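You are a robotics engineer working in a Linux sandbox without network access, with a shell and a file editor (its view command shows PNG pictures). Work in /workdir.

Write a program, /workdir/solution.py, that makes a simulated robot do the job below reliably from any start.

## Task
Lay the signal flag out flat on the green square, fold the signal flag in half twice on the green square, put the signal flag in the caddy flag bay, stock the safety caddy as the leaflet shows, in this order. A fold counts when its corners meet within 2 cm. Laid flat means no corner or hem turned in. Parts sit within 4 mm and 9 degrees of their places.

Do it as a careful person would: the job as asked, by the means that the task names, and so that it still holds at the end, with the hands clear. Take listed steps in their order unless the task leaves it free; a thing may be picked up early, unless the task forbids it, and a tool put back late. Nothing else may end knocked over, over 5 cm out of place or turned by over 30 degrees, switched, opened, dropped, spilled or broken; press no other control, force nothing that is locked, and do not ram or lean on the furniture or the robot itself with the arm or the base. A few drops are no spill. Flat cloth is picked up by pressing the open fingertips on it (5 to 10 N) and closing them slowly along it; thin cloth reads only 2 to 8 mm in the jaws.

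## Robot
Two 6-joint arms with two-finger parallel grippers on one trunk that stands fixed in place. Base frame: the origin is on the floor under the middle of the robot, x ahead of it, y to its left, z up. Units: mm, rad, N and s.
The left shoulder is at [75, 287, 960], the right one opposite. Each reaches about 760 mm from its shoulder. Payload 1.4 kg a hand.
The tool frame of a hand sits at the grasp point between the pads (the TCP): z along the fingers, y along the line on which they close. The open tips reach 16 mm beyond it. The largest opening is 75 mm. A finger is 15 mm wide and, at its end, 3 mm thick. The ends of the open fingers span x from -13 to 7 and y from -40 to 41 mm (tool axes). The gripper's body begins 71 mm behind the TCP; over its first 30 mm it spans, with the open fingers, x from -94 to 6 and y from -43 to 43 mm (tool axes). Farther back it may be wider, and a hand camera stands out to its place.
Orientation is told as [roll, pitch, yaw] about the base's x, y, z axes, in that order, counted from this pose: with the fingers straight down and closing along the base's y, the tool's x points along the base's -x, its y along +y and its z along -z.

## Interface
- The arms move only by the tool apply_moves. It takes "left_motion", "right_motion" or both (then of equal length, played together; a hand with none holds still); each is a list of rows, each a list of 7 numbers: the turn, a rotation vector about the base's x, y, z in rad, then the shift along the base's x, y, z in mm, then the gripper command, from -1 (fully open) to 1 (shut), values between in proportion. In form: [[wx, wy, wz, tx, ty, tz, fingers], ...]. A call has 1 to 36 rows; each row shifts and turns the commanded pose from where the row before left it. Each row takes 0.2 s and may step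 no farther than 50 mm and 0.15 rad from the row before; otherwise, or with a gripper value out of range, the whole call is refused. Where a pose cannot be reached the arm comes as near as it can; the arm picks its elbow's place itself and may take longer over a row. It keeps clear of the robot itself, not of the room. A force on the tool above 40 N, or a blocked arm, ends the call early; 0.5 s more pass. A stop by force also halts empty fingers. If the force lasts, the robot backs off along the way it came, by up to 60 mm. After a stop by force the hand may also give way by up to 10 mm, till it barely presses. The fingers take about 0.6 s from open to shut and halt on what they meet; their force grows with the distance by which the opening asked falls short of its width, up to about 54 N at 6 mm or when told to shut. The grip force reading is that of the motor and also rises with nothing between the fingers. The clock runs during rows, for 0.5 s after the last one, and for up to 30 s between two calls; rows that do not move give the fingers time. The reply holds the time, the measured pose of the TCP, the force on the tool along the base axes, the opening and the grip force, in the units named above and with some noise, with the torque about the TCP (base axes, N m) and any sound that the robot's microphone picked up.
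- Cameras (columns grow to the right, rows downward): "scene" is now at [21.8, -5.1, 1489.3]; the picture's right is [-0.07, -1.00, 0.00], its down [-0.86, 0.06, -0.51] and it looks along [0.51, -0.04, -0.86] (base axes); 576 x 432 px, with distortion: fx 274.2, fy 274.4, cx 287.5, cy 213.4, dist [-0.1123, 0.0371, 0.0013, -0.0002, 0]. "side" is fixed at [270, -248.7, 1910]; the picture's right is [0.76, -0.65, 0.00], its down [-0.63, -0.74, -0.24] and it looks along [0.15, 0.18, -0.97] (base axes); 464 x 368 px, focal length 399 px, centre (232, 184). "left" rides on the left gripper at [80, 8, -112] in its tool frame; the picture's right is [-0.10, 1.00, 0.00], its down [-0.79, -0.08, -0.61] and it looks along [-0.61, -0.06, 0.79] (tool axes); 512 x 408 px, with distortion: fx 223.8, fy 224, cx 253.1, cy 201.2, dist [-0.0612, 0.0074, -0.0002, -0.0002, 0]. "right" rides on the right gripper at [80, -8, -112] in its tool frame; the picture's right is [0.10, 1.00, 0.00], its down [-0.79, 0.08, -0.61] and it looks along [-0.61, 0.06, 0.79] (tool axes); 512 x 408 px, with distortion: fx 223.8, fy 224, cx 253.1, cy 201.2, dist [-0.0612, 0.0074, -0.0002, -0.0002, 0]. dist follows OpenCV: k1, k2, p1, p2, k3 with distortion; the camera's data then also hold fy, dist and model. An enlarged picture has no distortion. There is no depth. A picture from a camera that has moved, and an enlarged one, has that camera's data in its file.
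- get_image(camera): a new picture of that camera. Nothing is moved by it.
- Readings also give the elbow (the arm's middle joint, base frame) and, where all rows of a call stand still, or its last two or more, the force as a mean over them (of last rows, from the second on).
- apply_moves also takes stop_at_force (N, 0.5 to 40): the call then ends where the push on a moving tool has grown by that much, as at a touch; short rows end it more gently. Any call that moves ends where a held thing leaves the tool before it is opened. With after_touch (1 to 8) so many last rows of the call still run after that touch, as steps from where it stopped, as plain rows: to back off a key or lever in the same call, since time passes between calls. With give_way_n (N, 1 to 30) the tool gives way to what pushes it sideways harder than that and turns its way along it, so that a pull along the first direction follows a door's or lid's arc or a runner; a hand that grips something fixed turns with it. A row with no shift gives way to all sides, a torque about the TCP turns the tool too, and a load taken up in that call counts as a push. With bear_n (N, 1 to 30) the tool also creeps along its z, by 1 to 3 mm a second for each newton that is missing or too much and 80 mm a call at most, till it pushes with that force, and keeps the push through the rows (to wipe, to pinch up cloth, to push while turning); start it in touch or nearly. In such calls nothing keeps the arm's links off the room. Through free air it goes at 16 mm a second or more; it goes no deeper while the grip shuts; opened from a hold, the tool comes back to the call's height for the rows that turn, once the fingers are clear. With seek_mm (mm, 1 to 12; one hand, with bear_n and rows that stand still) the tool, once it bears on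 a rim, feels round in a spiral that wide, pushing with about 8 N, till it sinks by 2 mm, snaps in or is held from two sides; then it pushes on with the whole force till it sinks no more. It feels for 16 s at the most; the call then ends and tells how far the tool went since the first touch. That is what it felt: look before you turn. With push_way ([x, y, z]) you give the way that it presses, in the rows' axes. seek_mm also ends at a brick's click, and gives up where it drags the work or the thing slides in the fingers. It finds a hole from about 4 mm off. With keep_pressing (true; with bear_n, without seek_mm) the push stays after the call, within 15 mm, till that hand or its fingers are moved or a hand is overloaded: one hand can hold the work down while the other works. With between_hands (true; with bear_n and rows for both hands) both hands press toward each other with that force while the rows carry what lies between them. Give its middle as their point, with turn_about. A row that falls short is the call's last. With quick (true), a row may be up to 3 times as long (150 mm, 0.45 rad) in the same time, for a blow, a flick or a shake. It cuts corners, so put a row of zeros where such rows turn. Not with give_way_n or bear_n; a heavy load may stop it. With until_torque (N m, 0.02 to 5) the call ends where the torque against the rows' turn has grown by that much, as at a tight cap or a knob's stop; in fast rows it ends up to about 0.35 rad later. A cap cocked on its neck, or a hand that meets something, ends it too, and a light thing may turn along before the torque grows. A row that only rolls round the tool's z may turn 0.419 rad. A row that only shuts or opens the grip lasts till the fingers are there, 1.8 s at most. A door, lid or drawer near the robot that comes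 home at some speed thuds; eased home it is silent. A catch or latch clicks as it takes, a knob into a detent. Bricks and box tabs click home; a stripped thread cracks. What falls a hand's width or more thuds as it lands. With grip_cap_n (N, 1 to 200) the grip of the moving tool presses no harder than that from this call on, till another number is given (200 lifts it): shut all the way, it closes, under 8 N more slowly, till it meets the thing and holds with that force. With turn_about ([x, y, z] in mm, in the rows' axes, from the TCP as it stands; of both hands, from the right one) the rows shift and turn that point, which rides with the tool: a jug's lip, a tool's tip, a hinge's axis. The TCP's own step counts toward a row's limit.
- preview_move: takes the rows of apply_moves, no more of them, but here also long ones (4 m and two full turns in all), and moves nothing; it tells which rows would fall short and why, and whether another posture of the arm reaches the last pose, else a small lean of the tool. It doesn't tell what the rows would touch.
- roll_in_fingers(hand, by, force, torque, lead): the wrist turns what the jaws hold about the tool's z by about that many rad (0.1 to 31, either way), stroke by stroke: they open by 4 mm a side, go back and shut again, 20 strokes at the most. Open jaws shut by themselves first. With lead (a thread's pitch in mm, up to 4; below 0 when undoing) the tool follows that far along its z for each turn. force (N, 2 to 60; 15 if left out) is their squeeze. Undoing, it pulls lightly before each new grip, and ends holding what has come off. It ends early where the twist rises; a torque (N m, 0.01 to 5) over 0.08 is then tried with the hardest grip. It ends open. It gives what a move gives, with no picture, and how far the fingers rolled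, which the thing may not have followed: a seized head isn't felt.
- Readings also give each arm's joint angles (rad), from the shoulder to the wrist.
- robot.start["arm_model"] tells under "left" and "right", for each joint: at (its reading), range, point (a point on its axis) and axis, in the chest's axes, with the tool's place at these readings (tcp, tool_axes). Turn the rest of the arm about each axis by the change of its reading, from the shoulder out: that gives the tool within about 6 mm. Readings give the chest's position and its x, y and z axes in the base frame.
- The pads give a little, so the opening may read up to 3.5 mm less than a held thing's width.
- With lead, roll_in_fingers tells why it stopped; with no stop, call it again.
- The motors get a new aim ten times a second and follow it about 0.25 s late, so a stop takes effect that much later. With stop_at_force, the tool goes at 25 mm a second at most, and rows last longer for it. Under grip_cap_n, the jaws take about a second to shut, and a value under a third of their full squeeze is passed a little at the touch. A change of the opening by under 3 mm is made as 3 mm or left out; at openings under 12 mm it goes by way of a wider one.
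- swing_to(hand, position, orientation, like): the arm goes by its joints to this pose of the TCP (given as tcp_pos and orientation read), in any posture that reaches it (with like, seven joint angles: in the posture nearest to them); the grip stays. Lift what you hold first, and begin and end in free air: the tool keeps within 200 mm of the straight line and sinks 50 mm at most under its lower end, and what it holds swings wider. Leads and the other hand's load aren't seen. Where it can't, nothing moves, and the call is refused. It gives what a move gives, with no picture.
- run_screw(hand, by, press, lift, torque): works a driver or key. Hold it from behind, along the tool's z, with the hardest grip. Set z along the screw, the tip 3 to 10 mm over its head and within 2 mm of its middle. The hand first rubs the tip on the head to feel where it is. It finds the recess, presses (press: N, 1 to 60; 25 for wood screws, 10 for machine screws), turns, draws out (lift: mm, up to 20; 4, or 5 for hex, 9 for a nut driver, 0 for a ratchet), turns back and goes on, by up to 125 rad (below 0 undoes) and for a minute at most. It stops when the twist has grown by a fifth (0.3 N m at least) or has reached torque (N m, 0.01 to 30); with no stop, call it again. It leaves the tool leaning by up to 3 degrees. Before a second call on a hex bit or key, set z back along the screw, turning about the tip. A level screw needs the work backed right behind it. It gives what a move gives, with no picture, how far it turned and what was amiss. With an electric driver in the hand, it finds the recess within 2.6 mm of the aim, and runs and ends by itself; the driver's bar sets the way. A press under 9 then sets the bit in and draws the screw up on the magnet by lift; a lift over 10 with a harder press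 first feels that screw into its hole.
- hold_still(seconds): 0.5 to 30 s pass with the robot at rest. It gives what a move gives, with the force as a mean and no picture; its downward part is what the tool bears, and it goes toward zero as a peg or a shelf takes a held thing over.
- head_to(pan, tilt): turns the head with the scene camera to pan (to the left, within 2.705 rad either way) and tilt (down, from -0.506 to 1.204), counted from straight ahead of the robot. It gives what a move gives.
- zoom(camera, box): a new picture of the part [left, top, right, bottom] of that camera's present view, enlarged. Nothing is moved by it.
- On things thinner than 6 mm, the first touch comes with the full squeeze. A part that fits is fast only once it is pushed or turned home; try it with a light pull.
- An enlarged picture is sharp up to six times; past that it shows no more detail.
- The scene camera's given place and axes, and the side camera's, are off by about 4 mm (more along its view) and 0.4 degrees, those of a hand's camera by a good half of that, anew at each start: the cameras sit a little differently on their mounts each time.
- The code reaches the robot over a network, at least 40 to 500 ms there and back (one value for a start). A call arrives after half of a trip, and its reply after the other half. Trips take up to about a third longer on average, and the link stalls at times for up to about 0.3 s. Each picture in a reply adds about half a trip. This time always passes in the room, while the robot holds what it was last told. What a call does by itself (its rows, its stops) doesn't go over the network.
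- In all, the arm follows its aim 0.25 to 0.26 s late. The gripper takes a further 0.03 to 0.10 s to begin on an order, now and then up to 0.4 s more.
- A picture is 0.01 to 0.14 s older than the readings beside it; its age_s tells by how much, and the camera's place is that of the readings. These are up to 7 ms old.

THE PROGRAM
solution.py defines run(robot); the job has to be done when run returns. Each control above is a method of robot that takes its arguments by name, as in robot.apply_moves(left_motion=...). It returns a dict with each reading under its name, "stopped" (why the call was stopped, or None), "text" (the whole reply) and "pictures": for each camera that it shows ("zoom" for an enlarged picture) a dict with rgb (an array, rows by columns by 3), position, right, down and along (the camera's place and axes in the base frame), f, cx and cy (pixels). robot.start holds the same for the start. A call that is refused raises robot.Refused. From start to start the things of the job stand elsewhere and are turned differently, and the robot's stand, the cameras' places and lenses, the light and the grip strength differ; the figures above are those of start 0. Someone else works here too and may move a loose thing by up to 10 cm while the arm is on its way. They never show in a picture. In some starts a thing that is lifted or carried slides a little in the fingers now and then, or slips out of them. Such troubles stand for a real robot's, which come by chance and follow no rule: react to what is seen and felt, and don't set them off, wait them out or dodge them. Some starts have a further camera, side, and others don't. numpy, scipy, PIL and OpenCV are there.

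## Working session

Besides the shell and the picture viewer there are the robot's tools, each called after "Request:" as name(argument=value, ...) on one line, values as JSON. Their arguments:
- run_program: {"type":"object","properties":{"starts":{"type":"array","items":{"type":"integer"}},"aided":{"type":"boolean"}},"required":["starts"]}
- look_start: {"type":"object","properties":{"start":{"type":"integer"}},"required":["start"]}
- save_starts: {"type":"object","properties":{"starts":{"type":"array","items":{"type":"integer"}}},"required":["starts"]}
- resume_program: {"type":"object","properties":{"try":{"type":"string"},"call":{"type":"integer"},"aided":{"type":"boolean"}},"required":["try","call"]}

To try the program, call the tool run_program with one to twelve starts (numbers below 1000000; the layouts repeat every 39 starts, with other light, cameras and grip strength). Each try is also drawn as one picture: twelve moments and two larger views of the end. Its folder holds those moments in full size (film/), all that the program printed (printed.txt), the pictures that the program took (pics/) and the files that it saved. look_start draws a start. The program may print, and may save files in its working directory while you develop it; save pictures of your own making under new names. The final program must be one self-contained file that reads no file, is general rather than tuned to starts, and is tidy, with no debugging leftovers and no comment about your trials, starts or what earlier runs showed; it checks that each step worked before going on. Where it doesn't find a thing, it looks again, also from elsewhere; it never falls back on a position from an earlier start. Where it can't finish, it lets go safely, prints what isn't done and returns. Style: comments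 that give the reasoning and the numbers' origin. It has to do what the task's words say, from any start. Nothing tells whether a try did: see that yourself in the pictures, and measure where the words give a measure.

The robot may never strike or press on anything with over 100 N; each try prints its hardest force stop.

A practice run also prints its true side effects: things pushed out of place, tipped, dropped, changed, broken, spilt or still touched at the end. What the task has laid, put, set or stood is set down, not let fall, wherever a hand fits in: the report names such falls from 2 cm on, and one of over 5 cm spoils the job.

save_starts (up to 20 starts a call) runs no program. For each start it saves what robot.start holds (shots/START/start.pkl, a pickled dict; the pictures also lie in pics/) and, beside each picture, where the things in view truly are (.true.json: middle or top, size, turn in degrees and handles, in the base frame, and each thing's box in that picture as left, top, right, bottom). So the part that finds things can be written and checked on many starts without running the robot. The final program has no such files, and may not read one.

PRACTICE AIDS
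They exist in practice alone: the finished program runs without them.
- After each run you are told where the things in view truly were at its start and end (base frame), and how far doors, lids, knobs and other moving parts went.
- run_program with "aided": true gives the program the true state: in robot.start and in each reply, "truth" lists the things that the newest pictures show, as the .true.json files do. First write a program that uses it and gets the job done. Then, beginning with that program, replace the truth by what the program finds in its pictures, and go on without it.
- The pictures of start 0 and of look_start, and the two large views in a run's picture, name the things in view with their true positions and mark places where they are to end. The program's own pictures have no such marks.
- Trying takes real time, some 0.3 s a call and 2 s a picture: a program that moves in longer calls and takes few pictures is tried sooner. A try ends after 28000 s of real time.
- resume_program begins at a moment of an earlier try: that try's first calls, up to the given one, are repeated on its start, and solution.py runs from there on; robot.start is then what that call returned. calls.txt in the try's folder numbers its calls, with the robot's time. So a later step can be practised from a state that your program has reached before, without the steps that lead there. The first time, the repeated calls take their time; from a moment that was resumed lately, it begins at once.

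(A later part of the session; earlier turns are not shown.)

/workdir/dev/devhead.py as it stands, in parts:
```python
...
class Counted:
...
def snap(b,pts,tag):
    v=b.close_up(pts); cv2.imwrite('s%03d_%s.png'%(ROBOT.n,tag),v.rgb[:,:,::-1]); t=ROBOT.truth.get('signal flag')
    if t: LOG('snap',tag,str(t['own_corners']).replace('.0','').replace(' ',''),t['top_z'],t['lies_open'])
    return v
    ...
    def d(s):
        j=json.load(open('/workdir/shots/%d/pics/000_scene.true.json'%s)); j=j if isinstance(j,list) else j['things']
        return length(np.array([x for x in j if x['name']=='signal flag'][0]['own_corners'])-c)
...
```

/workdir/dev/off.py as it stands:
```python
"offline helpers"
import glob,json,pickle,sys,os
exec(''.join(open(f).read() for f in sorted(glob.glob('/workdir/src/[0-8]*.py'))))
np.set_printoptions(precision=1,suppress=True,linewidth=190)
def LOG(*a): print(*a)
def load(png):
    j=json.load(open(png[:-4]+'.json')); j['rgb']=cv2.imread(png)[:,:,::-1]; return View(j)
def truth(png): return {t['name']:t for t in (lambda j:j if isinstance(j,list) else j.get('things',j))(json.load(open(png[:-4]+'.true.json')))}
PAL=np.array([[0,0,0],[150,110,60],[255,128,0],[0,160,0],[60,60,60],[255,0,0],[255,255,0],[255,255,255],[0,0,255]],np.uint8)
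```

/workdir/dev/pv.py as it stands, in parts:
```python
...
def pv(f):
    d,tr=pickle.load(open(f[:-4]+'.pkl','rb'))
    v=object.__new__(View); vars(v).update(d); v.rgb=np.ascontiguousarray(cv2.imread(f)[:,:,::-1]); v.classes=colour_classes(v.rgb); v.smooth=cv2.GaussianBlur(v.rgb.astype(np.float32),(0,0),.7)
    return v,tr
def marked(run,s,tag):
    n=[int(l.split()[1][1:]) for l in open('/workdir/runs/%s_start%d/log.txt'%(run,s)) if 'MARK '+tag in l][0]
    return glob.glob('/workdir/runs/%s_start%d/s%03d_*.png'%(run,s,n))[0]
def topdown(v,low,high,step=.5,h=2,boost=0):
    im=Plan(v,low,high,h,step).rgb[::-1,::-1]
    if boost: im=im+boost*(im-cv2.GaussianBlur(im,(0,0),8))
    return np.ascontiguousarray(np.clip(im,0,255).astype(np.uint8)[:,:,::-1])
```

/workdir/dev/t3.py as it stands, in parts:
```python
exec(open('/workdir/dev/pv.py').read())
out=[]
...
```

View /workdir/v/m.png

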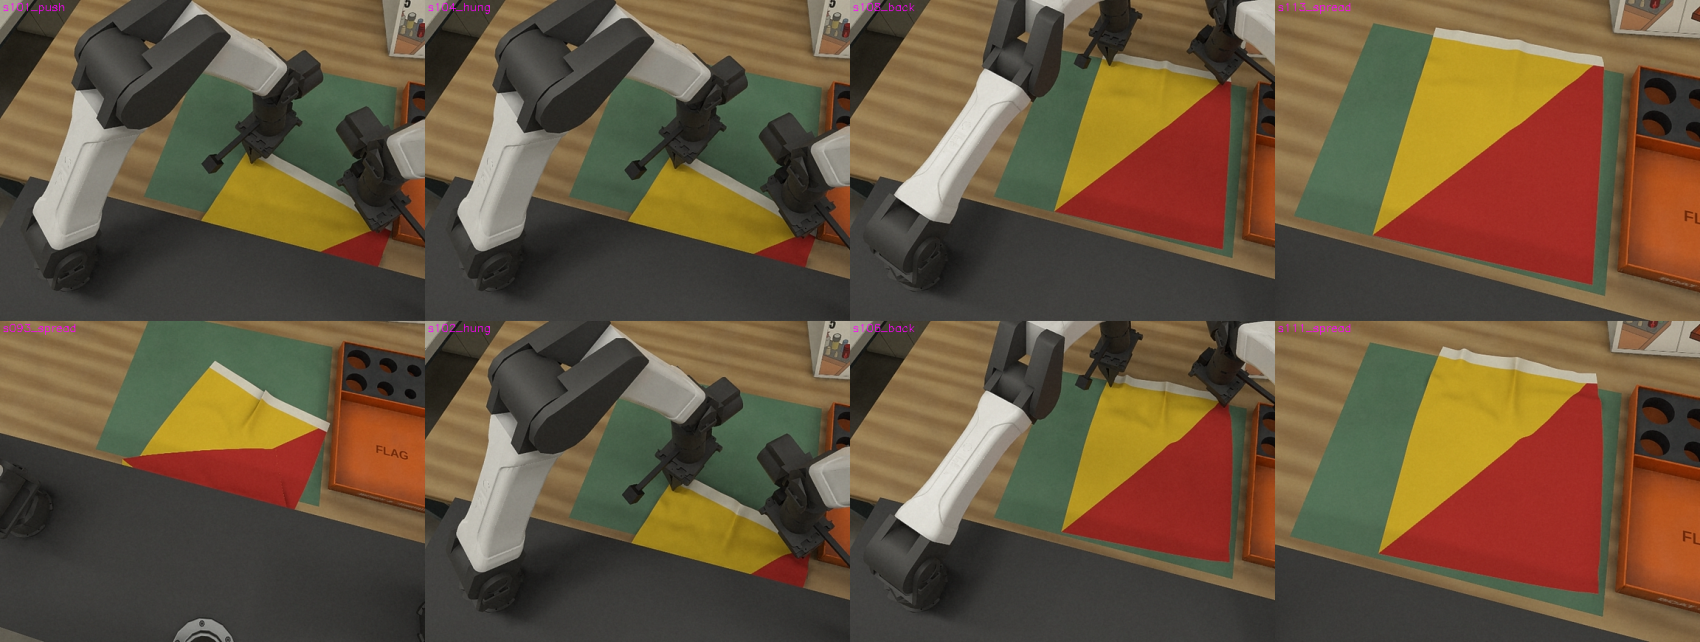

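```bash
cd /workdir && cat > dev/ad.py <<'E'
import sys,re,glob,numpy as np
run=sys.argv[1]
for s in sorted(int(d.split('start')[1]) for d in glob.glob('runs/%s_start*'%run)):
    row=[]
    for l in open('runs/%s_start%d/log.txt'%(run,s)):
        m=re.findall(r'(-?\d+),(-?\d+),(-?\d+)',l); w=l.split()
        if w[2]=='MARK':
            row.append('|'+w[3])
            if w[3]=='placed': break
        if len(m)==4:
            A,B,C,D=np.array(m,int); row.append('%s%d'%('' if w[2]=='SPREAD' else w[2][0],np.linalg.norm(A-D)))
    print(s,' '.join(row))
E
python3 dev/ad.py 118; python3 dev/ad.py 122; sed -n 18,50p runs/122_start2/log.txt | cut -c1-200
```

```text
0 |ready 304 304 305 304 |edge 300 p302 h302 b296 299 |dropped 299 300 299 |flat p243 F17 |one r18 r24 h37 F30 |two n31 B28 |stowed
1 |ready 305 304 305 |edge 305 p288 h288 b261 270 |dropped 270 270 271 275 |flat p213 F23 |one r24 r25 h28 F25 |two n23 B24 |stowed
2 |ready 305 305 304 |edge 297 p296 h296 b286 291 |dropped 292 293 293 |flat p221 F4 |one r5 r5 h16 F9 |two n11 B32 |stowed
3 |ready 304 304 304 |edge 299 p293 h293 b278 284 |dropped 286 286 |flat p220 F10 |one r13 r14 h21 F11 |two n12 B13 |stowed
4 |ready 305 304 305 |edge 294 p295 h296 b279 284 |dropped 287 287 |flat p239 F16 |one r14 r13 h25 F14 |two n13 B10 |stowed
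5 |ready 304 305 305 |edge 303 p301 h301 b283 291 |dropped 291 292 291 291 |flat p233 F15 |one r16 r11 h9 F10 |two n10 B9 |stowed
6 |ready 305 304 303 |edge 300 p295 h295 b287 289 |dropped 290 289 |flat p223 F21 |one r19 r20 h40 F18 |two n20 B24 |stowed
7 |ready 305 306 306 |edge 302 p283 h283 b266 275 275 |dropped 277 276 276 276 |flat p208 F8 |one r10 r10 h7 F9 |two n8 B10 |stowed
8 |ready 304 305 305 |edge 296 p302 h302 b294 291 |dropped 287 289 |flat p233 F26 |one r25 r26 h34 F27 |two n27 B34 |stowed
9 |ready 305 304 304 |edge 304 p295 h295 b287 288 |dropped 288 287 287 288
10 |ready 305 304 304 305 305 |edge 296 p295 h295 b285 289 |dropped 288 289 290 |flat p234 F7 |one r10 r10 h22 F8 |two n8 B14 |stowed
11 |ready 305 304 303 |edge 299 p289 h287 b281 278 |dropped 278 279 279 279 278 279 |edge 280 p284 h284 b281 280 280 |dropped 280 280 282 282 282
0 |ready 304 305 304 305 |edge 306 h285 b269 273 |dropped 274 273 273 |placed
1 |ready 305 304 305 |edge 303 h293 b268 274 |dropped 277 276 276 276 |placed
2 |ready 305 305 303 |edge 279 h279 b265 267 |dropped 270 267 268 |placed
3 |ready 304 305 304 |edge 304 h300 b277 284 |dropped 284 283 284 |placed
4 |ready 305 305 304 |edge 301 h300 b277 287 |dropped 289 289 |placed
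5 |ready 304 305 305 |edge 302 h283 b262 268 |dropped 267 269 269 |placed
6 |ready 305 304 305 |edge 305 h303 b260 259 |dropped 259 259 259 |placed
7 |ready 305 304 304 |edge 304 h295 b275 272 |dropped 270 272 |placed
8 |ready 304 305 305 |edge 294 h293 b281 277 |dropped 276 276 |placed
9 |ready 305 304 306 |edge 303 h294 b278 276 |dropped 275 275 |placed
10 |ready 305 305 305 304 305 |edge 304 h289 b281 282 |dropped 281 281 279 |placed
11 |ready 305 304 304 |edge 303 h303 b271 263 |dropped 263 263 264 |placed
  62 #57 MARK ready
  62 #57 VARIANT {'wide': 0, 'stretch': 11, 'gather': 56, 'press': 1, 'bias': 5, 'bite': 32, 'depth': 16, 'side': 1}
  66 #61 SPREAD [443.  30.   8.] reach [324, 292, 266, 244, 232]  err [0.1 0.9 0.1] | 264,195,0 286,-99,0 492,124,1 566,240,0 top 28 open 0.74
  66 #61 tow [-113.3   -26.77] [334.89 -13.  ] [258.96 183.97] [355.07 118.27 -47.66] 1.04
  78 #66 down [ 0.41 -0.13  2.47] [-1.65  1.7   5.98]
 127 #68 glided [-2.61 -2.13  1.9 ] [ 0.1 -2.7  3. ]
 137 #72 SPREAD [352. 124. -46.] reach [292, 282, 260, 236, 224]  err [1.  0.4 0.2] | 384,365,0 157,175,-3 459,136,1 595,144,0 top 28 open 0.74
 137 #72 tow [78.54 56.26] [447.32 105.77] [303.1  -63.21] [ 267.09   26.44 -103.74] 0.0
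 150 #77 down [ 0.46 -0.07  0.79] [-0.57  0.21  5.66]
 207 #79 glided [3.51 5.4  4.19] [ 3.3 -2.8  5.4]
 220 #83 SPREAD [ 272.   42. -104.] reach [308, 282, 256, 232, 222]  err [ 0.5  0.9 -0.3] | 492,145,0 215,232,0 339,-44,1 422,-150,0 top 24 open 0.73
 220 #83 MARK edge
 236 #88 down [-0.1   0.55  2.1 ] [-1.18  0.66  6.9 ]
 253 #89 glided [1.32 2.63 3.48] [ 3.1 -0.5  5.3]
 265 #93 SPREAD [ 234.   35. -109.] reach [282, 254, 230, 208, 194]  err [-3.8  3.4 -0.3] | 463,104,0 200,228,0 294,-60,1 375,-161,0 top 24 open 0.70
 282 #99 down [0.08 0.51 0.61] [ 0.19 -0.28  6.74] [ 0.29 -0.56  6.5 ] [ 1.35 -0.01  8.8 ]
 322 #100 glided [ 3.13 -1.41  1.86] [ 3.  -1.1  5.3] [ 1.76 -2.39  5.65] [3.8 0.2 5.8]
 337 #102    hung 345,113,0 171,200,-196 174,-84,-254 277,-158,3 top 29 open 0.39 Bw 189 Cw 118
 360 #103 glided [-6.12 -4.98  0.66] [-1.5 -1.5  5.6] [-6.22 -3.22  6.03] [-2.2 -2.3  4.9]
 416 #105 glided [-9.56 -3.84  0.84] [-5.6  1.8  4.3] [-5.56 -0.74  8.71] [-4.8 -1.8  3.7]
 418 #106    back 586,159,0 210,156,0 233,-146,0 597,-106,0 top 30 open 0.97 Bw 375 Cw 365
 436 #111 SPREAD [400.  15. -89.] reach [376, 372, 370, 366, 358]  err [-1.8 -5.8 -0.9] | 588,160,0 212,157,0 234,-146,0 597,-107,0 top 30 open 0.97
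 436 #111 MARK dropped
 436 #111 tow [-23.95  99.56] [499.57  40.22] [450.73 261.26] [398.15 173.39 -44.43] 0.0
 450 #116 down [-1.7   0.63  2.33] [-1.79  0.85  4.19]
 491 #118 glided [ 1.73 -3.33  0.33] [ 1.9 -1.7  3. ]
 499 #122 SPREAD [411. 163. -45.] reach [374, 372, 368, 364, 350]  err [ 3.9 -5.7 -1.2] | 441,399,0 178,133,0 406,-67,0 636,212,0 top 29 open 0.97
 499 #122 tow [  17.31 -120.57] [337.66  65.13] [418.41  -5.77] [448.33 112.3  -22.39] 0.0
 511 #127 down [ 0.26 -0.05  1.62] [-1.1  -0.59  7.12]
 531 #128 glided [-2.58  1.42  1.91] [-3.4  2.   4.8]
 541 #132 SPREAD [448. 113. -23.] reach [374, 372, 368, 364, 352]  err [ 6.3 -4.6 -0.8] | 391,345,0 241,0,0 527,-102,0 638,243,0 top 29 open 0.97
 541 #132 tow [-118.4    -3.88] [337.79 156.41] [277.53  57.61] [395.91  62.04   0.27] 0.0
 550 #137 down [-1.73 -0.03  0.8 ] [ 0.42 -0.23  7.41]
```

```bash
cd /workdir && cat > dev/crop.py <<'E'
import sys,glob,pickle,cv2,numpy as np
sys.path.insert(0,'dev')
from pv import *
E
cat dev/pv.py; grep -h "hung\|back\|glided" runs/122_start6/log.txt | head -12 | cut -c1-200;  grep -h "hung\|back\|glided" runs/122_start11/log.txt | head -12| cut -c1-200
```

```text
exec(open('/workdir/dev/off.py').read())
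def pv(f):
    d,tr=pickle.load(open(f[:-4]+'.pkl','rb'))
    v=object.__new__(View); vars(v).update(d); v.rgb=np.ascontiguousarray(cv2.imread(f)[:,:,::-1]); v.classes=colour_classes(v.rgb); v.smooth=cv2.GaussianBlur(v.rgb.astype(np.float32),(0,0),.7)
    return v,tr
def marked(run,s,tag):
    n=[int(l.split()[1][1:]) for l in open('/workdir/runs/%s_start%d/log.txt'%(run,s)) if 'MARK '+tag in l][0]
    return glob.glob('/workdir/runs/%s_start%d/s%03d_*.png'%(run,s,n))[0]
def topdown(v,low,high,step=.5,h=2,boost=0):
    im=Plan(v,low,high,h,step).rgb[::-1,::-1]
    if boost: im=im+boost*(im-cv2.GaussianBlur(im,(0,0),8))
    return np.ascontiguousarray(np.clip(im,0,255).astype(np.uint8)[:,:,::-1])
 127 #68 glided [-2.09 -2.35  1.43] [ 0.6 -2.2  4.4]
 200 #79 glided [4.25 6.5  2.58] [ 4.1 -1.6  6.7]
 234 #89 glided [2.26 1.16 2.13] [4.2 0.  5.8]
 303 #100 glided [ 3.04 -0.74  1.34] [ 3.6 -0.2  7.2] [ 4.72 -0.73 -1.03] [3.5 1.  4.6]
 311 #102    hung 382,174,0 211,237,-211 198,-51,-262 313,-122,0 top 10 open 0.38 Bw 180 Cw 127
 333 #103 glided [-6.02 -4.18  1.13] [-2.2 -0.3  6.7] [-4.26 -0.18 -1.41] [-3.5 -1.9  5.4]
 391 #105 glided [-5.35 -5.99  4.23] [ 1.3 -1.4  6.8] [1.51 2.82 3.14] [-5.6 -1.8  3.9]
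 392 #106    back 619,198,3 277,212,0 283,-93,0 638,-62,0 top 17 open 0.91 Bw 340 Cw 357
 486 #118 glided [ 0.55 -2.36  1.89] [ 3.9 -0.7  3.4]
 547 #129 glided [-1.08  5.47  1.87] [-1.8  3.5  4.2]
 575 #139 glided [ 0.04 -3.72  2.04] [ 3.4 -0.3  2.9]
 597 #149 glided [ 3.81 -0.69  1.39] [2.3 0.8 4.3]
 117 #68 glided [-1.36 -2.32  0.39] [ 1.6 -2.1  3. ]
 182 #79 glided [1.9  7.41 1.63] [ 3.5 -0.4  5. ]
 220 #89 glided [2.39 1.28 0.85] [ 3.1 -1.   5.4]
 297 #100 glided [ 4.48 -0.2   0.23] [ 3.7 -0.1  6.5] [ 2.99 -2.36  4.29] [2.7 1.3 6.8]
 307 #102    hung 332,225,0 160,297,-209 151,5,-267 258,-69,0 top 9 open 0.37 Bw 184 Cw 121
 329 #103 glided [-5.74 -5.   -0.53] [-1.  -0.7  4.3] [-5.62 -2.59  3.99] [-3.  -1.7  5. ]
 392 #105 glided [-3.87 -3.87 -0.66] [-4.2 -0.4  0.6] [-2.2   1.86  6.74] [0.4 2.2 4.8]
 394 #106    back 573,251,0 221,260,0 233,-44,1 582,-20,0 top 15 open 0.91 Bw 351 Cw 349
 475 #118 glided [-0.9  -4.14 -1.91] [ 2.9 -1.3  4.8]
 539 #129 glided [-1.83  6.68  0.65] [-1.3  2.2  4.3]
 563 #139 glided [ 0.22 -2.83 -0.43] [ 3.1 -0.2  2.9]
 585 #149 glided [ 4.29  0.99 -0.21] [ 2.  -0.3  0.9]
```

```bash
cd /workdir && cat > dev/td.py <<'E'
# top-down montage: run tag starts...
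import sys
exec(open('/workdir/dev/pv.py').read())
run,tag=sys.argv[1:3]; ims=[]
for s in sys.argv[3:]:
    f=marked(run,int(s),tag[1:]) if tag[0]=='@' else sorted(glob.glob('/workdir/runs/%s_start%s/s*_%s.png'%(run,s,tag)))[0]
    v,tr=pv(f); c=np.array(tr['signal flag']['own_corners'])[:,:2].mean(0)
    im=topdown(v,c-212,c+212,1.0,boost=2); cv2.putText(im,'%s/%s'%(run,s),(4,16),0,.6,(255,0,255),2); ims.append(im)
while len(ims)%4: ims.append(ims[0]*0)
cv2.imwrite('v/m.png',np.vstack([np.hstack(ims[i:i+4]) for i in range(0,len(ims),4)]))
E
python3 dev/td.py 122 @dropped 0 1 3 4 5 6 7 8 9 10 11 2
```

```text
(no output)
```

View /workdir/v/m.png

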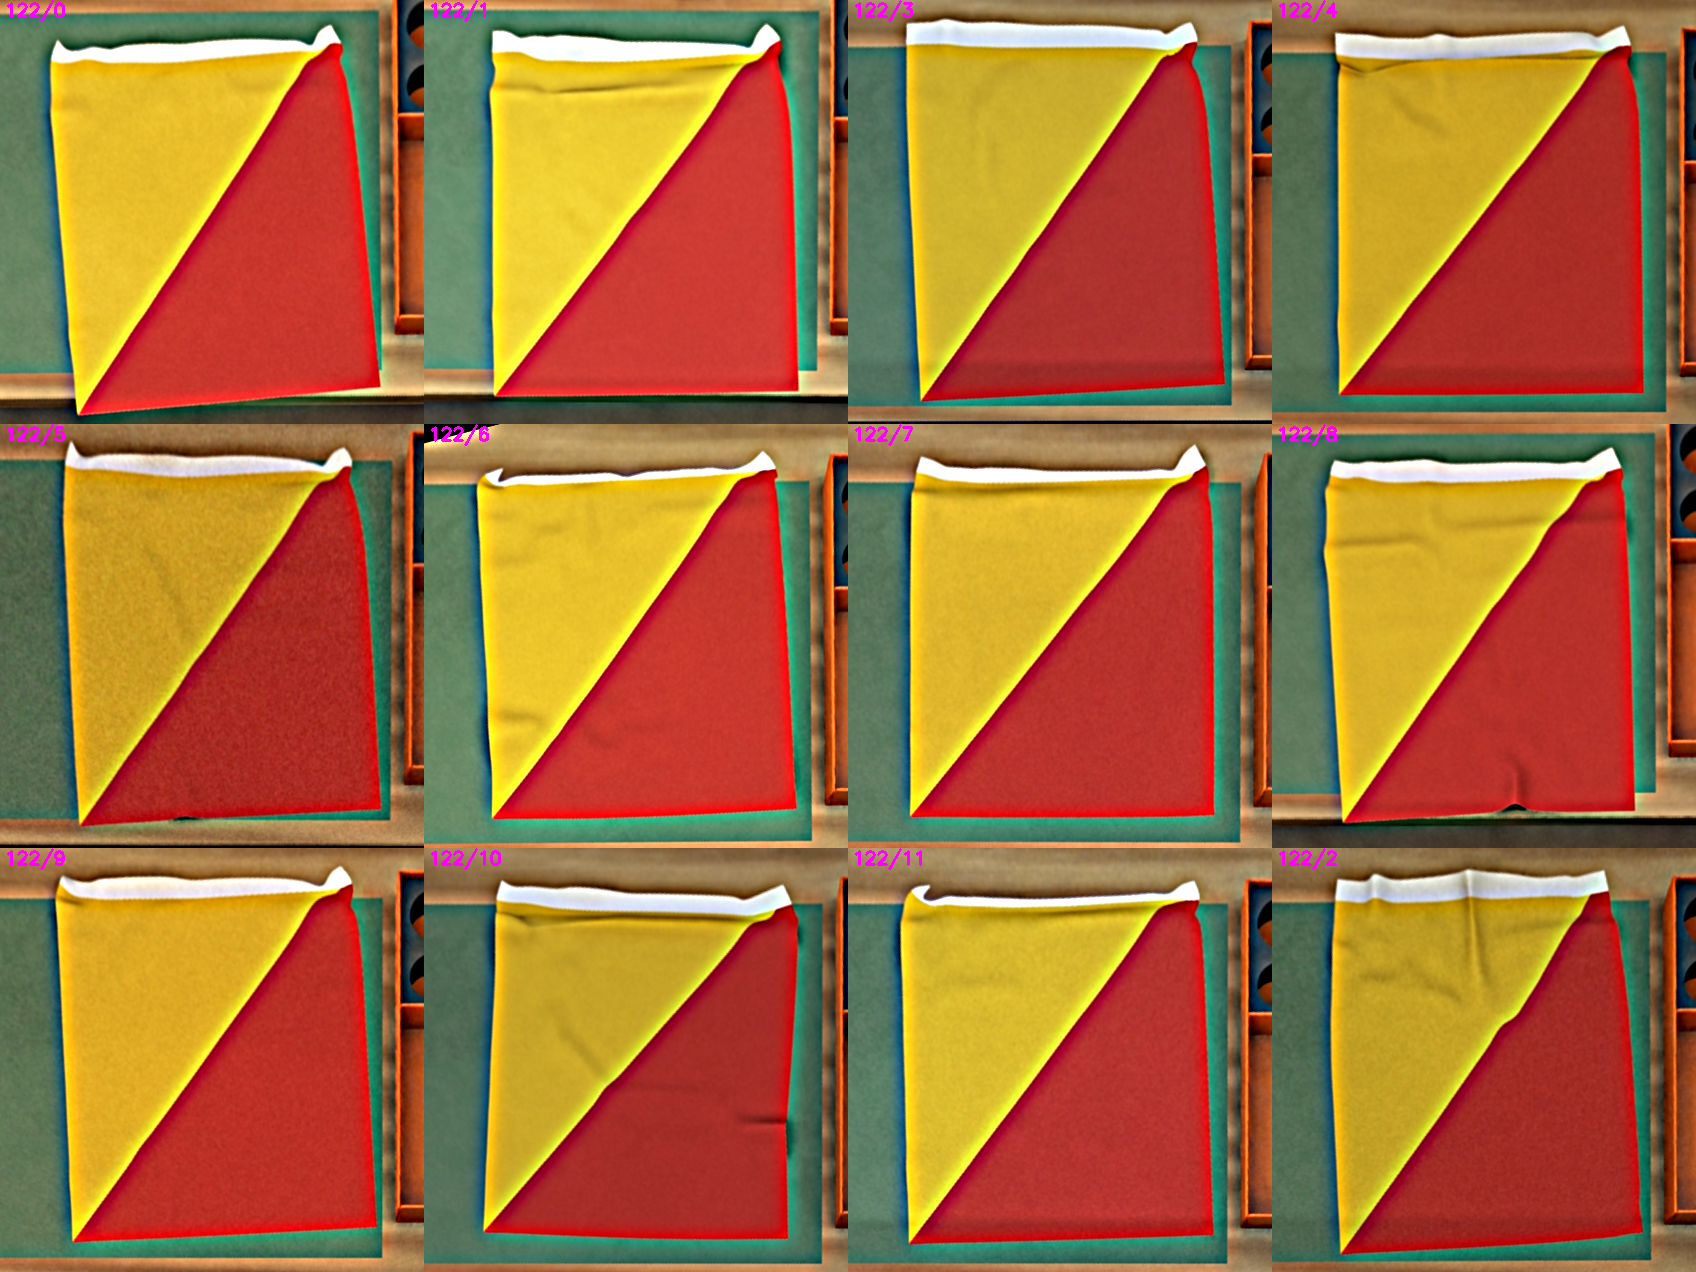

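```bash
cd /workdir && diff runs/118_start0/solution.py runs/122_start0/solution.py | cut -c1-190 | head -150; python3 dev/td.py 118 @dropped 0 2 4 6 8 10 3 1
```

```text
1019c1019
<         lead = 50.0 if flag.shortfall > 45 else np.clip(min(np.array(FLAG) / 2 / (np.abs(toward(way)) + 1e-9)) - 105, 50, V['lead'])
---
>         lead = 50.0 if flag.shortfall > 45 else np.clip(min(np.array(FLAG) / 2 / (np.abs(toward(way)) + 1e-9)) - 105, 50, 70)
1165c1165
<         corner, yaw = flag.flap_corner, math.radians(V['skew'] - 90)
---
>         corner, yaw = flag.flap_corner, math.radians(-104)
1173,1177c1173,1174
<         inside = V['inside']
<         y = corner[1] - inside + 70
<         first = {self.left: (-110, y), self.right: (125, y + 25)} if V['two'] else {self.left: (0, y)}
<         hold = Hold(flag.pose, first)
<         hold.slide(at_edge(inside))
---
>         hold = Hold(flag.pose, {self.left: (0, corner[1] - 35)})
>         hold.slide(at_edge(105))
1180c1177
<         y = min(corner[1] + V['behind'], HOIST - 20)
---
>         y = min(corner[1] + 65, HOIST - 20)
1182,1183d1178
<         hold.slide(at_edge(10), wider=V['wide'] / 2)
<         DEV_truth(self.bench, "push")
1187c1182
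<         hold.slide(self.on_square(-200, -40, -math.pi / 2), wider=V['wide'] / 2)
---
>         hold.slide(self.on_square(-200, -40, -math.pi / 2), wider=V['wide'] / 3)
1189c1184
<         hold.slide(next(filter(hold.reaches, goals), goals[-1]), wider=V['wide'] / 2)
---
>         hold.slide(next(filter(hold.reaches, goals), goals[-1]), wider=V['wide'] * 2 / 3)
1192a1188,1207
>     def nudge(self, start, end):
>         """Slide a pressing fingertip from one spot to another."""
>         arm = self.left
>         R = tool_axes(arm.azimuth(start)) if V.get('narrow') is None else arm.level_axes([start, end], heading(end - start) + V['narrow'] * math.pi / 2)
>         press({arm: (start, upright_pose(arm, start, R)[1])}, 0, 3)
>         glide({arm: [(xy, R) for xy in np.linspace(start, end, math.ceil(length(end - start) / 2.5) + 1)[1:]]}, 3)
>         unload([arm])
> 
>     def smooth_hoist(self, flag):
>         """Ripples that shorten the hoist would hide where its middle is. Draw its ends outward."""
>         for end, out in ((0, -1), (1, 1)):
>             sides = flag.sides(HOIST - BAND - 12)
>             slack = FLAG[0] - np.ptp(sides)
>             LOG("slack", slack, FLAG[0] - np.ptp(flag.sides(-160)))
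>             if slack > 5:
>                 self.nudge(*placed(flag.pose, [(sides[end] + out * run, HOIST - 16) for run in (-20, slack - 15)]))
>                 flag = self.look()
>                 DEV_mark(self, "smooth")
>         return flag
> 
1200,1201c1215,1218
<             # A little near and to the right, where both hands reach it best.
<             flag = self.bring(flag, [self.on_square(-8, -5)], 11, 3)
---
>             # Within the square, it goes toward where both hands reach it best.
>             goal = self.on_square(np.clip(430 - self.bench.square[0], -8, 10), -5)
>             flag = self.bring(flag, [goal], 11, 3)
>             DEV_mark(self, "placed")
1203c1220
<                 return flag
---
>                 return self.bring(self.smooth_hoist(flag), [goal], 17, 4)
1211,1212c1228,1229
<         spots = {self.left: placed(flag.pose, (0, HOIST - 18)),
<                  self.right: placed(flag.pose, (np.mean(flag.sides(fly)), fly))}
---
>         spots = {self.left: placed(flag.pose, (np.mean(flag.sides(HOIST - BAND - 12)) + 1, HOIST - 18)),
>                  self.right: placed(flag.pose, (np.mean(flag.sides(fly)) + 5, fly))}
1215c1232
<         pinch(hands, 56, 7)
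---
>         pinch(hands, V['gather'], 7)
1222,1224c1239,1249
<         held = carry({arm: [(at_height(xy + forward * toward(yaw), height), turn(lean * axis) @ R)
<                             for forward, height, lean in way] for arm, (xy, R) in hands.items()})
<         ease(dict.fromkeys(hands, STILL), 4, opening=30)
---
>         stretch = V['stretch'] and np.clip(FLAG[1] - flag.reach(0), 0, 20) + V['stretch']
>         apart = unit(spots[self.left] - spots[self.right]) * stretch / 2
>         LOG("stretch", stretch)
>         ways = {arm: [(at_height(xy + side * apart + forward * toward(yaw), height), turn(lean * axis) @ R)
>                       for forward, height, lean in way] for (arm, (xy, R)), side in zip(hands.items(), (1, -1))}
>         carry({arm: way[:3] for arm, way in ways.items()})
>         DEV_truth(self.bench, "up")
>         LOG("pull", self.left.force, self.right.force)
>         held = carry({arm: way[3:] for arm, way in ways.items()})
>         DEV_truth(self.bench, "laid")
>         ease(dict.fromkeys(hands, 5 * UP), 4, opening=22)
1244c1269,1274
<         ease({arm: STILL}, 8, opening=19, rest=0)
---
>         if V['press']:
>             ease({arm: at_height(middle, -2) - arm.tip}, 3)
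>             ease({arm: STILL}, 3, **pressing(5))
>             ease({arm: STILL}, 10, opening=19, rest=1, **pressing(5))
>         else:
>             ease({arm: STILL}, 8, opening=19, rest=0)
1245a1276,1277
>         if V['press']:
>             unload([arm])
1258a1291,1299
>     def square_up(self, packet):
>         """Push in what sticks out at the loose corners, first at the far edge, then at the end."""
>         depth = V['depth']; V['narrow'] = V['side']
>         left = packet.span(1, packet.size[0] / 2 - 25, width=40)[1]
>         far = packet.span(0, left - 28, width=40)[1]
>         self.nudge(*placed(packet.pose, [(far + 14, left - 30), (far - depth, left - 30)]))
>         DEV_truth(self.bench, "xpush")
>         self.nudge(*placed(packet.pose, [(far - depth - 12, left + 14), (far - depth - 12, left - depth)]))
> 
1275c1316
<         way = [(150, 58), (112, 62), (40, 55), (-20, 40), (-60, 20)]
---
>         way = [(150, 58), (112, 62), (40, 55), (-30, 40), (-76, 20)]
1393a1435
>         if V.get('depth'): w.square_up(packet); packet=w.look_folded(); mark(b,'squared')
1395a1438,1448
> def auto_restore(robot,run,tag):
>     "which of a batch's tries is this a resumption of?"
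>     r=robot.hold_still(seconds=.5); best=None
>     for d in glob.glob('/workdir/runs/%s_start*'%run):
>         for l in open(d+'/log.txt'):
>             if 'MARK '+tag in l:
>                 n=int(l.split()[1][1:]); Counted(robot,n+1); b=_unflat(pickle.load(open(d+'/state_%d.pkl'%n,'rb')))
>                 e=length(b.left.read[0]-r['left_tcp_pos'])+length(b.right.read[0]-r['right_tcp_pos'])
>                 if best is None or e<best[0]: best=e,d,n
>     e,d,n=best; b=restore(robot,os.path.basename(d),n); ROBOT.n+=1; s=int(d.split('start')[-1]); LOG('restored',d,n,e,time.strftime('%H:%M:%S'))
>     return b,s
1398c1451
<     V.update(two=n%2,skew=(-8,-16)[n//2%2],inside=(110,90,90)[n//4%3],wide=(0,0,8)[n//4%3],behind=65,lead=(50,85)[(n+n//2)%2],bias=(5,7,9)[n%3],bite=(28,36)[n//3%2])
---
>     V.update(wide=(0,20)[n//6],stretch=(0,4,11)[n%3],gather=(56,44)[n%2],press=n//2%2,bias=5,bite=32,depth=(16,24)[n//4%2],side=(n+n//2)%2)
```

View /workdir/v/m.png

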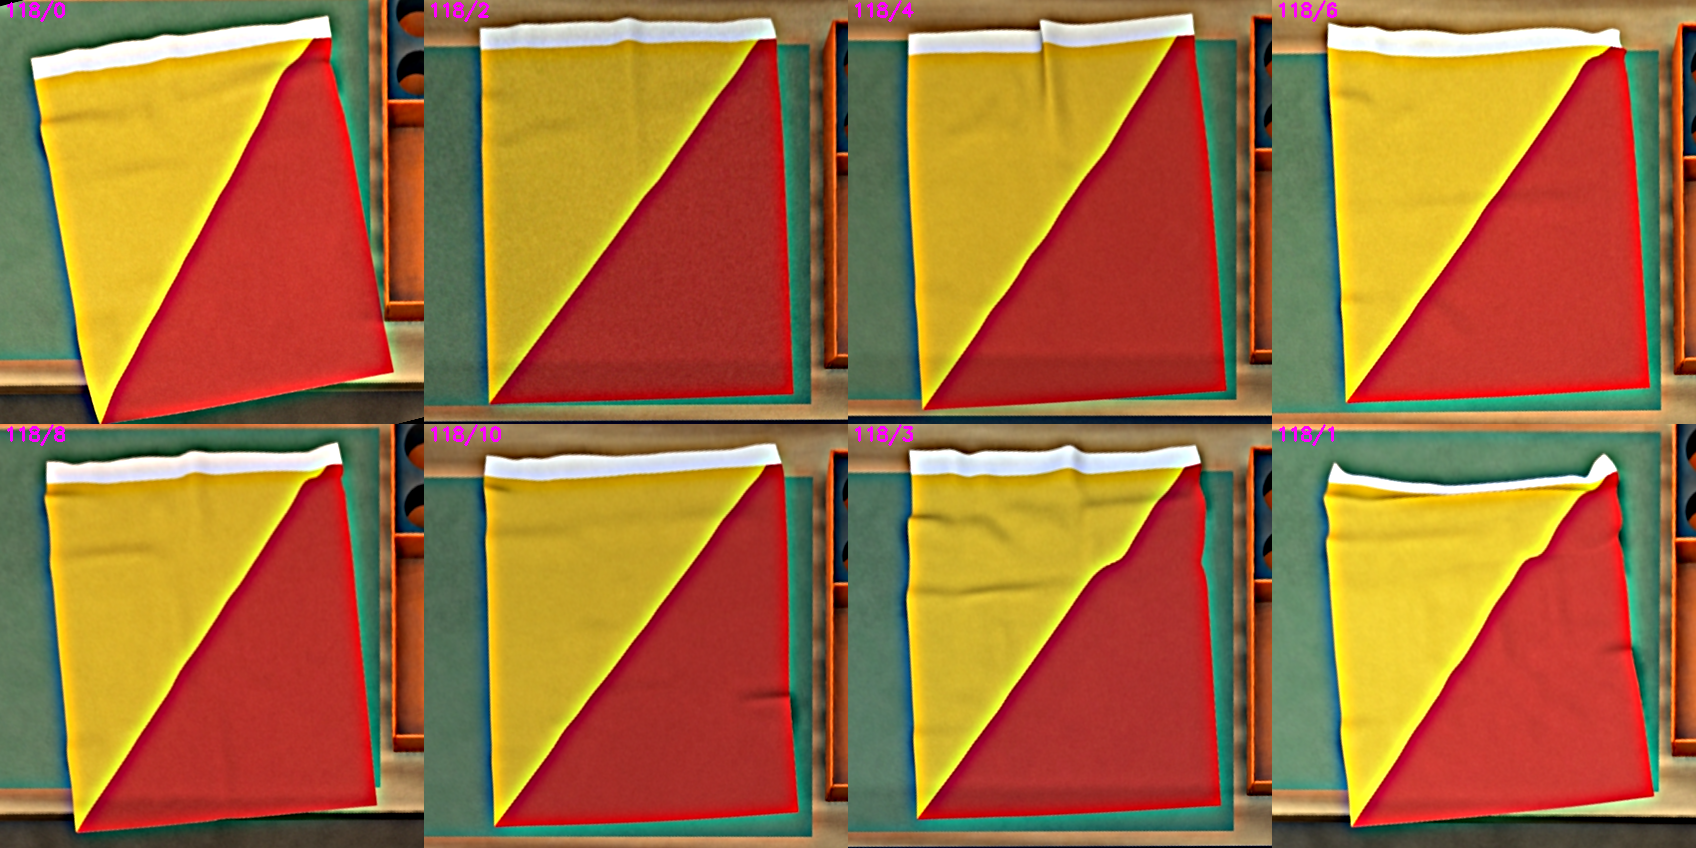

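```bash
cd /workdir && cat dev/off.py | head -30; sed -n 1,3p runs/122_start6/trace.txt | cut -c1-250; awk '$1>=94 && $1<=107' runs/122_start6/trace.txt | cut -c1-220; echo;  grep -n "hung\|push\|back\|down" runs/118_start2/log.txt | cut -c1-150 | head; awk '$1>=94 && $1<=109' runs/118_start2/trace.txt | cut -c1-220
```

```text
"offline helpers"
import glob,json,pickle,sys,os
exec(''.join(open(f).read() for f in sorted(glob.glob('/workdir/src/[0-8]*.py'))))
np.set_printoptions(precision=1,suppress=True,linewidth=190)
def LOG(*a): print(*a)
def load(png):
    j=json.load(open(png[:-4]+'.json')); j['rgb']=cv2.imread(png)[:,:,::-1]; return View(j)
def truth(png): return {t['name']:t for t in (lambda j:j if isinstance(j,list) else j.get('things',j))(json.load(open(png[:-4]+'.true.json')))}
PAL=np.array([[0,0,0],[150,110,60],[255,128,0],[0,160,0],[60,60,60],[255,0,0],[255,255,0],[255,255,255],[0,0,255]],np.uint8)
1 5.7 left 25 {} [107.9, 617.6, 978.9] [0.009, -0.241, 1.422] [0.3, 2.3, 1.2] [-0.02, 0.03, 0.05] 74.9 0.1 None []
2 9.1 right 14 {} [108.4, -618.1, 980.5] [-0.009, -0.246, -1.4] [1.1, -0.3, 0.1] [0.02, 0.03, 0.0] 74.9 0.0 None []
8 19.6 left 28 {} [464.0, -109.7, 943.3] [-0.003, -0.625, -0.793] [-3.8, 3.2, -1.6] [-0.05, -0.03, -0.02] 74.9 0.0 None []
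94 180.1 left 20 {} [456.8, 157.6, 821.9] [-0.009, 0.035, -0.469] [0.3, 0.1, 1.0] [0.05, 0.06, -0.01] 0.0 41.8 None []
95 185.8 right 23 {} [389.8, -91.3, 819.7] [0.029, -0.002, 0.726] [-1.0, 0.9, 0.4] [0.03, 0.01, 0.0] 0.0 38.4 None []
96 187.2 left 4 {} [458.8, 157.0, 780.8] [-0.007, 0.026, -0.471] [-0.4, 0.3, 0.3] [0.01, 0.01, -0.03] 0.0 41.4 None []
96 187.2 right 4 {} [392.3, -89.2, 778.2] [0.03, -0.012, 0.726] [-0.4, 0.1, 0.7] [-0.01, 0.0, -0.03] 0.0 38.4 None []
97 188.6 left 4 {} [460.3, 159.2, 765.4] [-0.007, 0.026, -0.471] [-0.8, -0.7, 1.9] [0.03, 0.05, 0.0] 0.0 41.0 None []
97 188.6 right 4 {} [393.1, -90.8, 769.1] [0.03, -0.011, 0.726] [-0.4, 0.5, 2.4] [0.01, 0.02, -0.02] 0.0 37.7 None []
98 189.9 left 4 {} [459.2, 159.5, 756.3] [-0.007, 0.03, -0.471] [-0.7, -0.2, 6.7] [0.0, -0.02, 0.04] 0.0 41.1 None []
98 189.9 right 4 {} [392.9, -91.9, 756.6] [0.029, -0.006, 0.726] [-0.6, 0.3, 4.7] [0.02, -0.01, -0.03] 0.0 37.8 None []
99 191.3 left 4 {'bear_n': 4.0, 'push_way': [0, 0, -1]} [459.4, 159.5, 756.8] [-0.007, 0.03, -0.471] [0.9, -0.8, 5.2] [-0.02, -0.06, 0.03] 0.0 41.2 None []
99 191.3 right 4 {'bear_n': 4.0, 'push_way': [0, 0, -1]} [393.0, -91.9, 756.6] [0.029, -0.006, 0.726] [-0.5, 1.0, 5.8] [-0.01, -0.01, 0.0] 0.0 38.0 None []
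100 198.4 left 32 {'bear_n': 4.0, 'push_way': [0, 0, -1]} [351.0, 158.6, 756.5] [0.0, 0.014, -0.468] [3.6, -0.2, 7.2] [0.0, -0.01, -0.01] 0.0 41.1 None []
100 198.4 right 32 {'bear_n': 4.0, 'push_way': [0, 0, -1]} [291.3, -91.5, 757.5] [0.017, -0.009, 0.764] [3.5, 1.0, 4.6] [-0.04, 0.02, 0.02] 0.0 38.0 None []
101 201.2 left 11 {'bear_n': 4.0, 'push_way': [0, 0, -1]} [350.5, 158.3, 756.5] [0.0, 0.014, -0.468] [1.8, -0.2, 5.3] [-0.03, 0.04, -0.05] 0.0 41.3 None []
101 201.2 right 11 {'bear_n': 4.0, 'push_way': [0, 0, -1]} [290.8, -91.5, 757.5] [0.018, -0.009, 0.766] [3.0, 1.0, 5.5] [0.0, 0.01, 0.03] 0.0 38.0 None []
103 208.7 left 33 {'bear_n': 4.0, 'push_way': [0, 0, -1]} [389.8, 201.3, 756.4] [-0.018, 0.044, -0.217] [-2.2, -0.3, 6.7] [0.0, -0.06, -0.01] 0.0 41.7 None []
103 208.7 right 33 {'bear_n': 4.0, 'push_way': [0, 0, -1]} [393.8, -60.3, 757.0] [0.037, -0.003, 0.982] [-3.5, -1.9, 5.4] [0.06, 0.03, 0.0] 0.0 38.0 None []
104 217.4 left 36 {'bear_n': 4.0, 'push_way': [0, 0, -1]} [515.6, 203.4, 756.5] [-0.017, 0.043, -0.201] [-4.3, -0.5, 4.5] [-0.03, -0.02, 0.05] 0.0 41.0 None []
104 217.4 right 36 {'bear_n': 4.0, 'push_way': [0, 0, -1]} [513.2, -65.6, 757.8] [-0.028, -0.133, 0.984] [1.1, 3.1, 8.6] [-0.01, 0.08, -0.04] 0.0 37.9 None []
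105 223.4 left 27 {'bear_n': 4.0, 'push_way': [0, 0, -1]} [605.5, 207.1, 756.4] [-0.003, -0.328, -0.206] [1.3, -1.4, 6.8] [-0.03, 0.07, 0.01] 0.0 41.8 None []
105 223.4 right 27 {'bear_n': 4.0, 'push_way': [0, 0, -1]} [616.8, -68.8, 759.2] [-0.276, -0.431, 1.054] [-5.6, -1.8, 3.9] [0.03, 0.05, -0.03] 0.0 38.0 None []
107 225.4 left 6 {} [609.3, 209.0, 770.8] [0.007, -0.347, -0.206] [2.9, 0.4, -1.8] [-0.07, -0.02, -0.01] 0.0 41.2 None []
107 225.4 right 6 {} [614.9, -70.8, 770.9] [-0.267, -0.419, 1.051] [1.0, 0.6, -1.2] [0.08, -0.03, -0.02] 0.0 38.6 None []

22:  95 #66 down [ 1.1  -0.89  3.43] [-0.43  0.24  7.64]
26: 196 #77 down [-0.25 -0.46  1.63] [-0.27  0.12  5.81]
30: 298 #88 down [-0.56  1.11  2.84] [-1.87  1.24  6.79]
33: 360 #99 down [-1.01  0.95  1.15] [-1.96  0.82  7.14] [-0.53 -0.21  7.07] [0.95 0.04 9.01]
35: 405 #101    push 360,119,0 160,219,-179 156,-67,-260 277,-166,0 top 10 open 0.45 Bw 219 Cw 144
37: 420 #104    hung 349,119,0 165,219,-189 164,-68,-271 267,-166,0 top 9 open 0.41 Bw 203 Cw 126
40: 508 #108    back 585,174,0 206,168,0 217,-136,0 593,-112,0 top 11 open 1.00 Bw 379 Cw 376
44: 538 #118 down [-0.65  0.48  3.62] [-1.82  0.8   5.1 ]
48: 629 #129 down [-1.2   0.82  0.67] [-0.48 -0.84  8.99]
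52: 704 #140 down [-1.28  0.4   1.4 ] [ 0.26 -1.67  7.34]
94 194.4 left 25 {} [419.5, 89.1, 821.0] [-0.056, -0.07, -0.429] [-0.3, 1.3, 0.9] [0.0, 0.07, 0.01] 0.0 39.8 None []
95 200.1 right 23 {} [341.1, -143.5, 813.7] [0.014, 0.033, 0.686] [-0.4, 0.2, 0.4] [-0.06, 0.02, -0.01] 0.0 42.1 None []
96 201.6 left 4 {} [420.4, 85.9, 782.6] [-0.056, -0.082, -0.434] [-0.4, -0.9, 1.9] [-0.02, 0.05, 0.03] 0.0 39.0 None []
96 201.6 right 4 {} [343.2, -142.1, 773.1] [0.012, 0.019, 0.688] [0.0, 0.5, 1.5] [-0.07, 0.02, 0.03] 0.0 42.2 None []
97 203.1 left 4 {} [422.4, 91.5, 765.6] [-0.054, -0.081, -0.431] [-1.1, 0.4, 1.6] [-0.02, 0.04, 0.0] 0.0 39.2 None []
97 203.1 right 4 {} [343.2, -141.2, 759.5] [0.012, 0.023, 0.69] [-2.5, -1.4, 0.5] [-0.02, 0.02, 0.0] 0.0 42.1 None []
98 204.5 left 4 {} [421.6, 90.8, 757.5] [-0.054, -0.071, -0.433] [-2.5, 1.7, 8.8] [-0.02, 0.01, -0.02] 0.0 38.7 None []
98 204.5 right 4 {} [342.7, -140.7, 755.4] [0.014, 0.04, 0.691] [-0.2, -1.3, 20.9] [0.1, -0.12, -0.01] 0.0 42.1 None []
99 206.0 left 4 {'bear_n': 4.0, 'push_way': [0, 0, -1]} [421.6, 91.0, 757.9] [-0.054, -0.071, -0.433] [-1.2, 1.0, 4.8] [-0.02, 0.03, 0.02] 0.0 39.1 None []
99 206.0 right 4 {'bear_n': 4.0, 'push_way': [0, 0, -1]} [343.4, -140.4, 757.4] [0.01, 0.036, 0.693] [0.7, -0.1, 3.3] [0.05, -0.03, 0.0] 0.0 42.5 None []
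100 213.2 left 32 {'bear_n': 4.0, 'push_way': [0, 0, -1]} [314.7, 87.7, 759.4] [-0.056, -0.077, -0.407] [3.0, 0.3, 6.4] [0.02, 0.04, 0.0] 0.0 39.3 None []
100 213.2 right 32 {'bear_n': 4.0, 'push_way': [0, 0, -1]} [248.5, -141.1, 757.1] [0.002, 0.019, 0.745] [2.6, 0.0, 5.8] [0.02, -0.01, 0.04] 0.0 41.9 None []
102 214.8 left 3 {'bear_n': 4.0, 'push_way': [0, 0, -1]} [303.6, 87.4, 759.5] [-0.056, -0.075, -0.407] [3.9, -0.7, 5.9] [0.06, 0.05, -0.03] 0.0 39.3 None []
102 214.8 right 3 {'bear_n': 4.0, 'push_way': [0, 0, -1]} [238.4, -141.1, 757.3] [0.0, 0.019, 0.745] [2.7, 0.1, 6.6] [0.02, -0.04, 0.03] 0.0 42.7 None []
103 217.7 left 11 {'bear_n': 4.0, 'push_way': [0, 0, -1]} [303.3, 87.2, 759.2] [-0.056, -0.075, -0.407] [1.9, -1.1, 6.0] [0.04, 0.06, -0.07] 0.0 39.4 None []
103 217.7 right 11 {'bear_n': 4.0, 'push_way': [0, 0, -1]} [238.0, -141.1, 757.2] [0.0, 0.019, 0.743] [1.8, -0.2, 5.3] [0.0, -0.01, 0.04] 0.0 42.4 None []
105 225.4 left 33 {'bear_n': 4.0, 'push_way': [0, 0, -1]} [339.1, 136.9, 758.4] [-0.089, -0.058, -0.124] [-1.9, -1.2, 5.8] [0.0, 0.0, -0.02] 0.0 39.1 None []
105 225.4 right 33 {'bear_n': 4.0, 'push_way': [0, 0, -1]} [336.9, -103.1, 756.9] [0.031, 0.035, 1.0] [-3.1, -2.1, 5.5] [0.02, -0.04, 0.02] 0.0 42.5 None []
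106 233.7 left 36 {'bear_n': 4.0, 'push_way': [0, 0, -1]} [464.3, 141.0, 757.4] [-0.07, -0.056, -0.105] [-4.3, 0.8, 4.4] [0.01, 0.01, 0.06] 0.0 39.1 None []
106 233.7 right 36 {'bear_n': 4.0, 'push_way': [0, 0, -1]} [464.8, -101.1, 756.5] [0.033, 0.024, 1.002] [-4.8, -2.1, 5.5] [0.03, -0.04, 0.0] 0.0 42.1 None []
107 239.8 left 27 {'bear_n': 4.0, 'push_way': [0, 0, -1]} [556.5, 143.5, 761.0] [-0.086, -0.185, -0.108] [-5.6, 1.0, 4.3] [-0.05, 0.07, 0.03] 0.0 39.1 None []
107 239.8 right 27 {'bear_n': 4.0, 'push_way': [0, 0, -1]} [557.6, -101.2, 756.8] [-0.112, -0.175, 1.014] [-4.8, -1.8, 2.4] [0.03, 0.04, -0.03] 0.0 42.2 None []
109 242.0 left 6 {} [559.6, 144.0, 774.5] [-0.082, -0.199, -0.109] [1.6, -1.4, -1.5] [-0.04, -0.01, 0.03] 0.0 39.7 None []
109 242.0 right 6 {} [561.7, -99.1, 772.0] [-0.119, -0.183, 1.019] [2.8, 1.3, -0.9] [0.07, 0.01, -0.03] 0.0 42.3 None []
```

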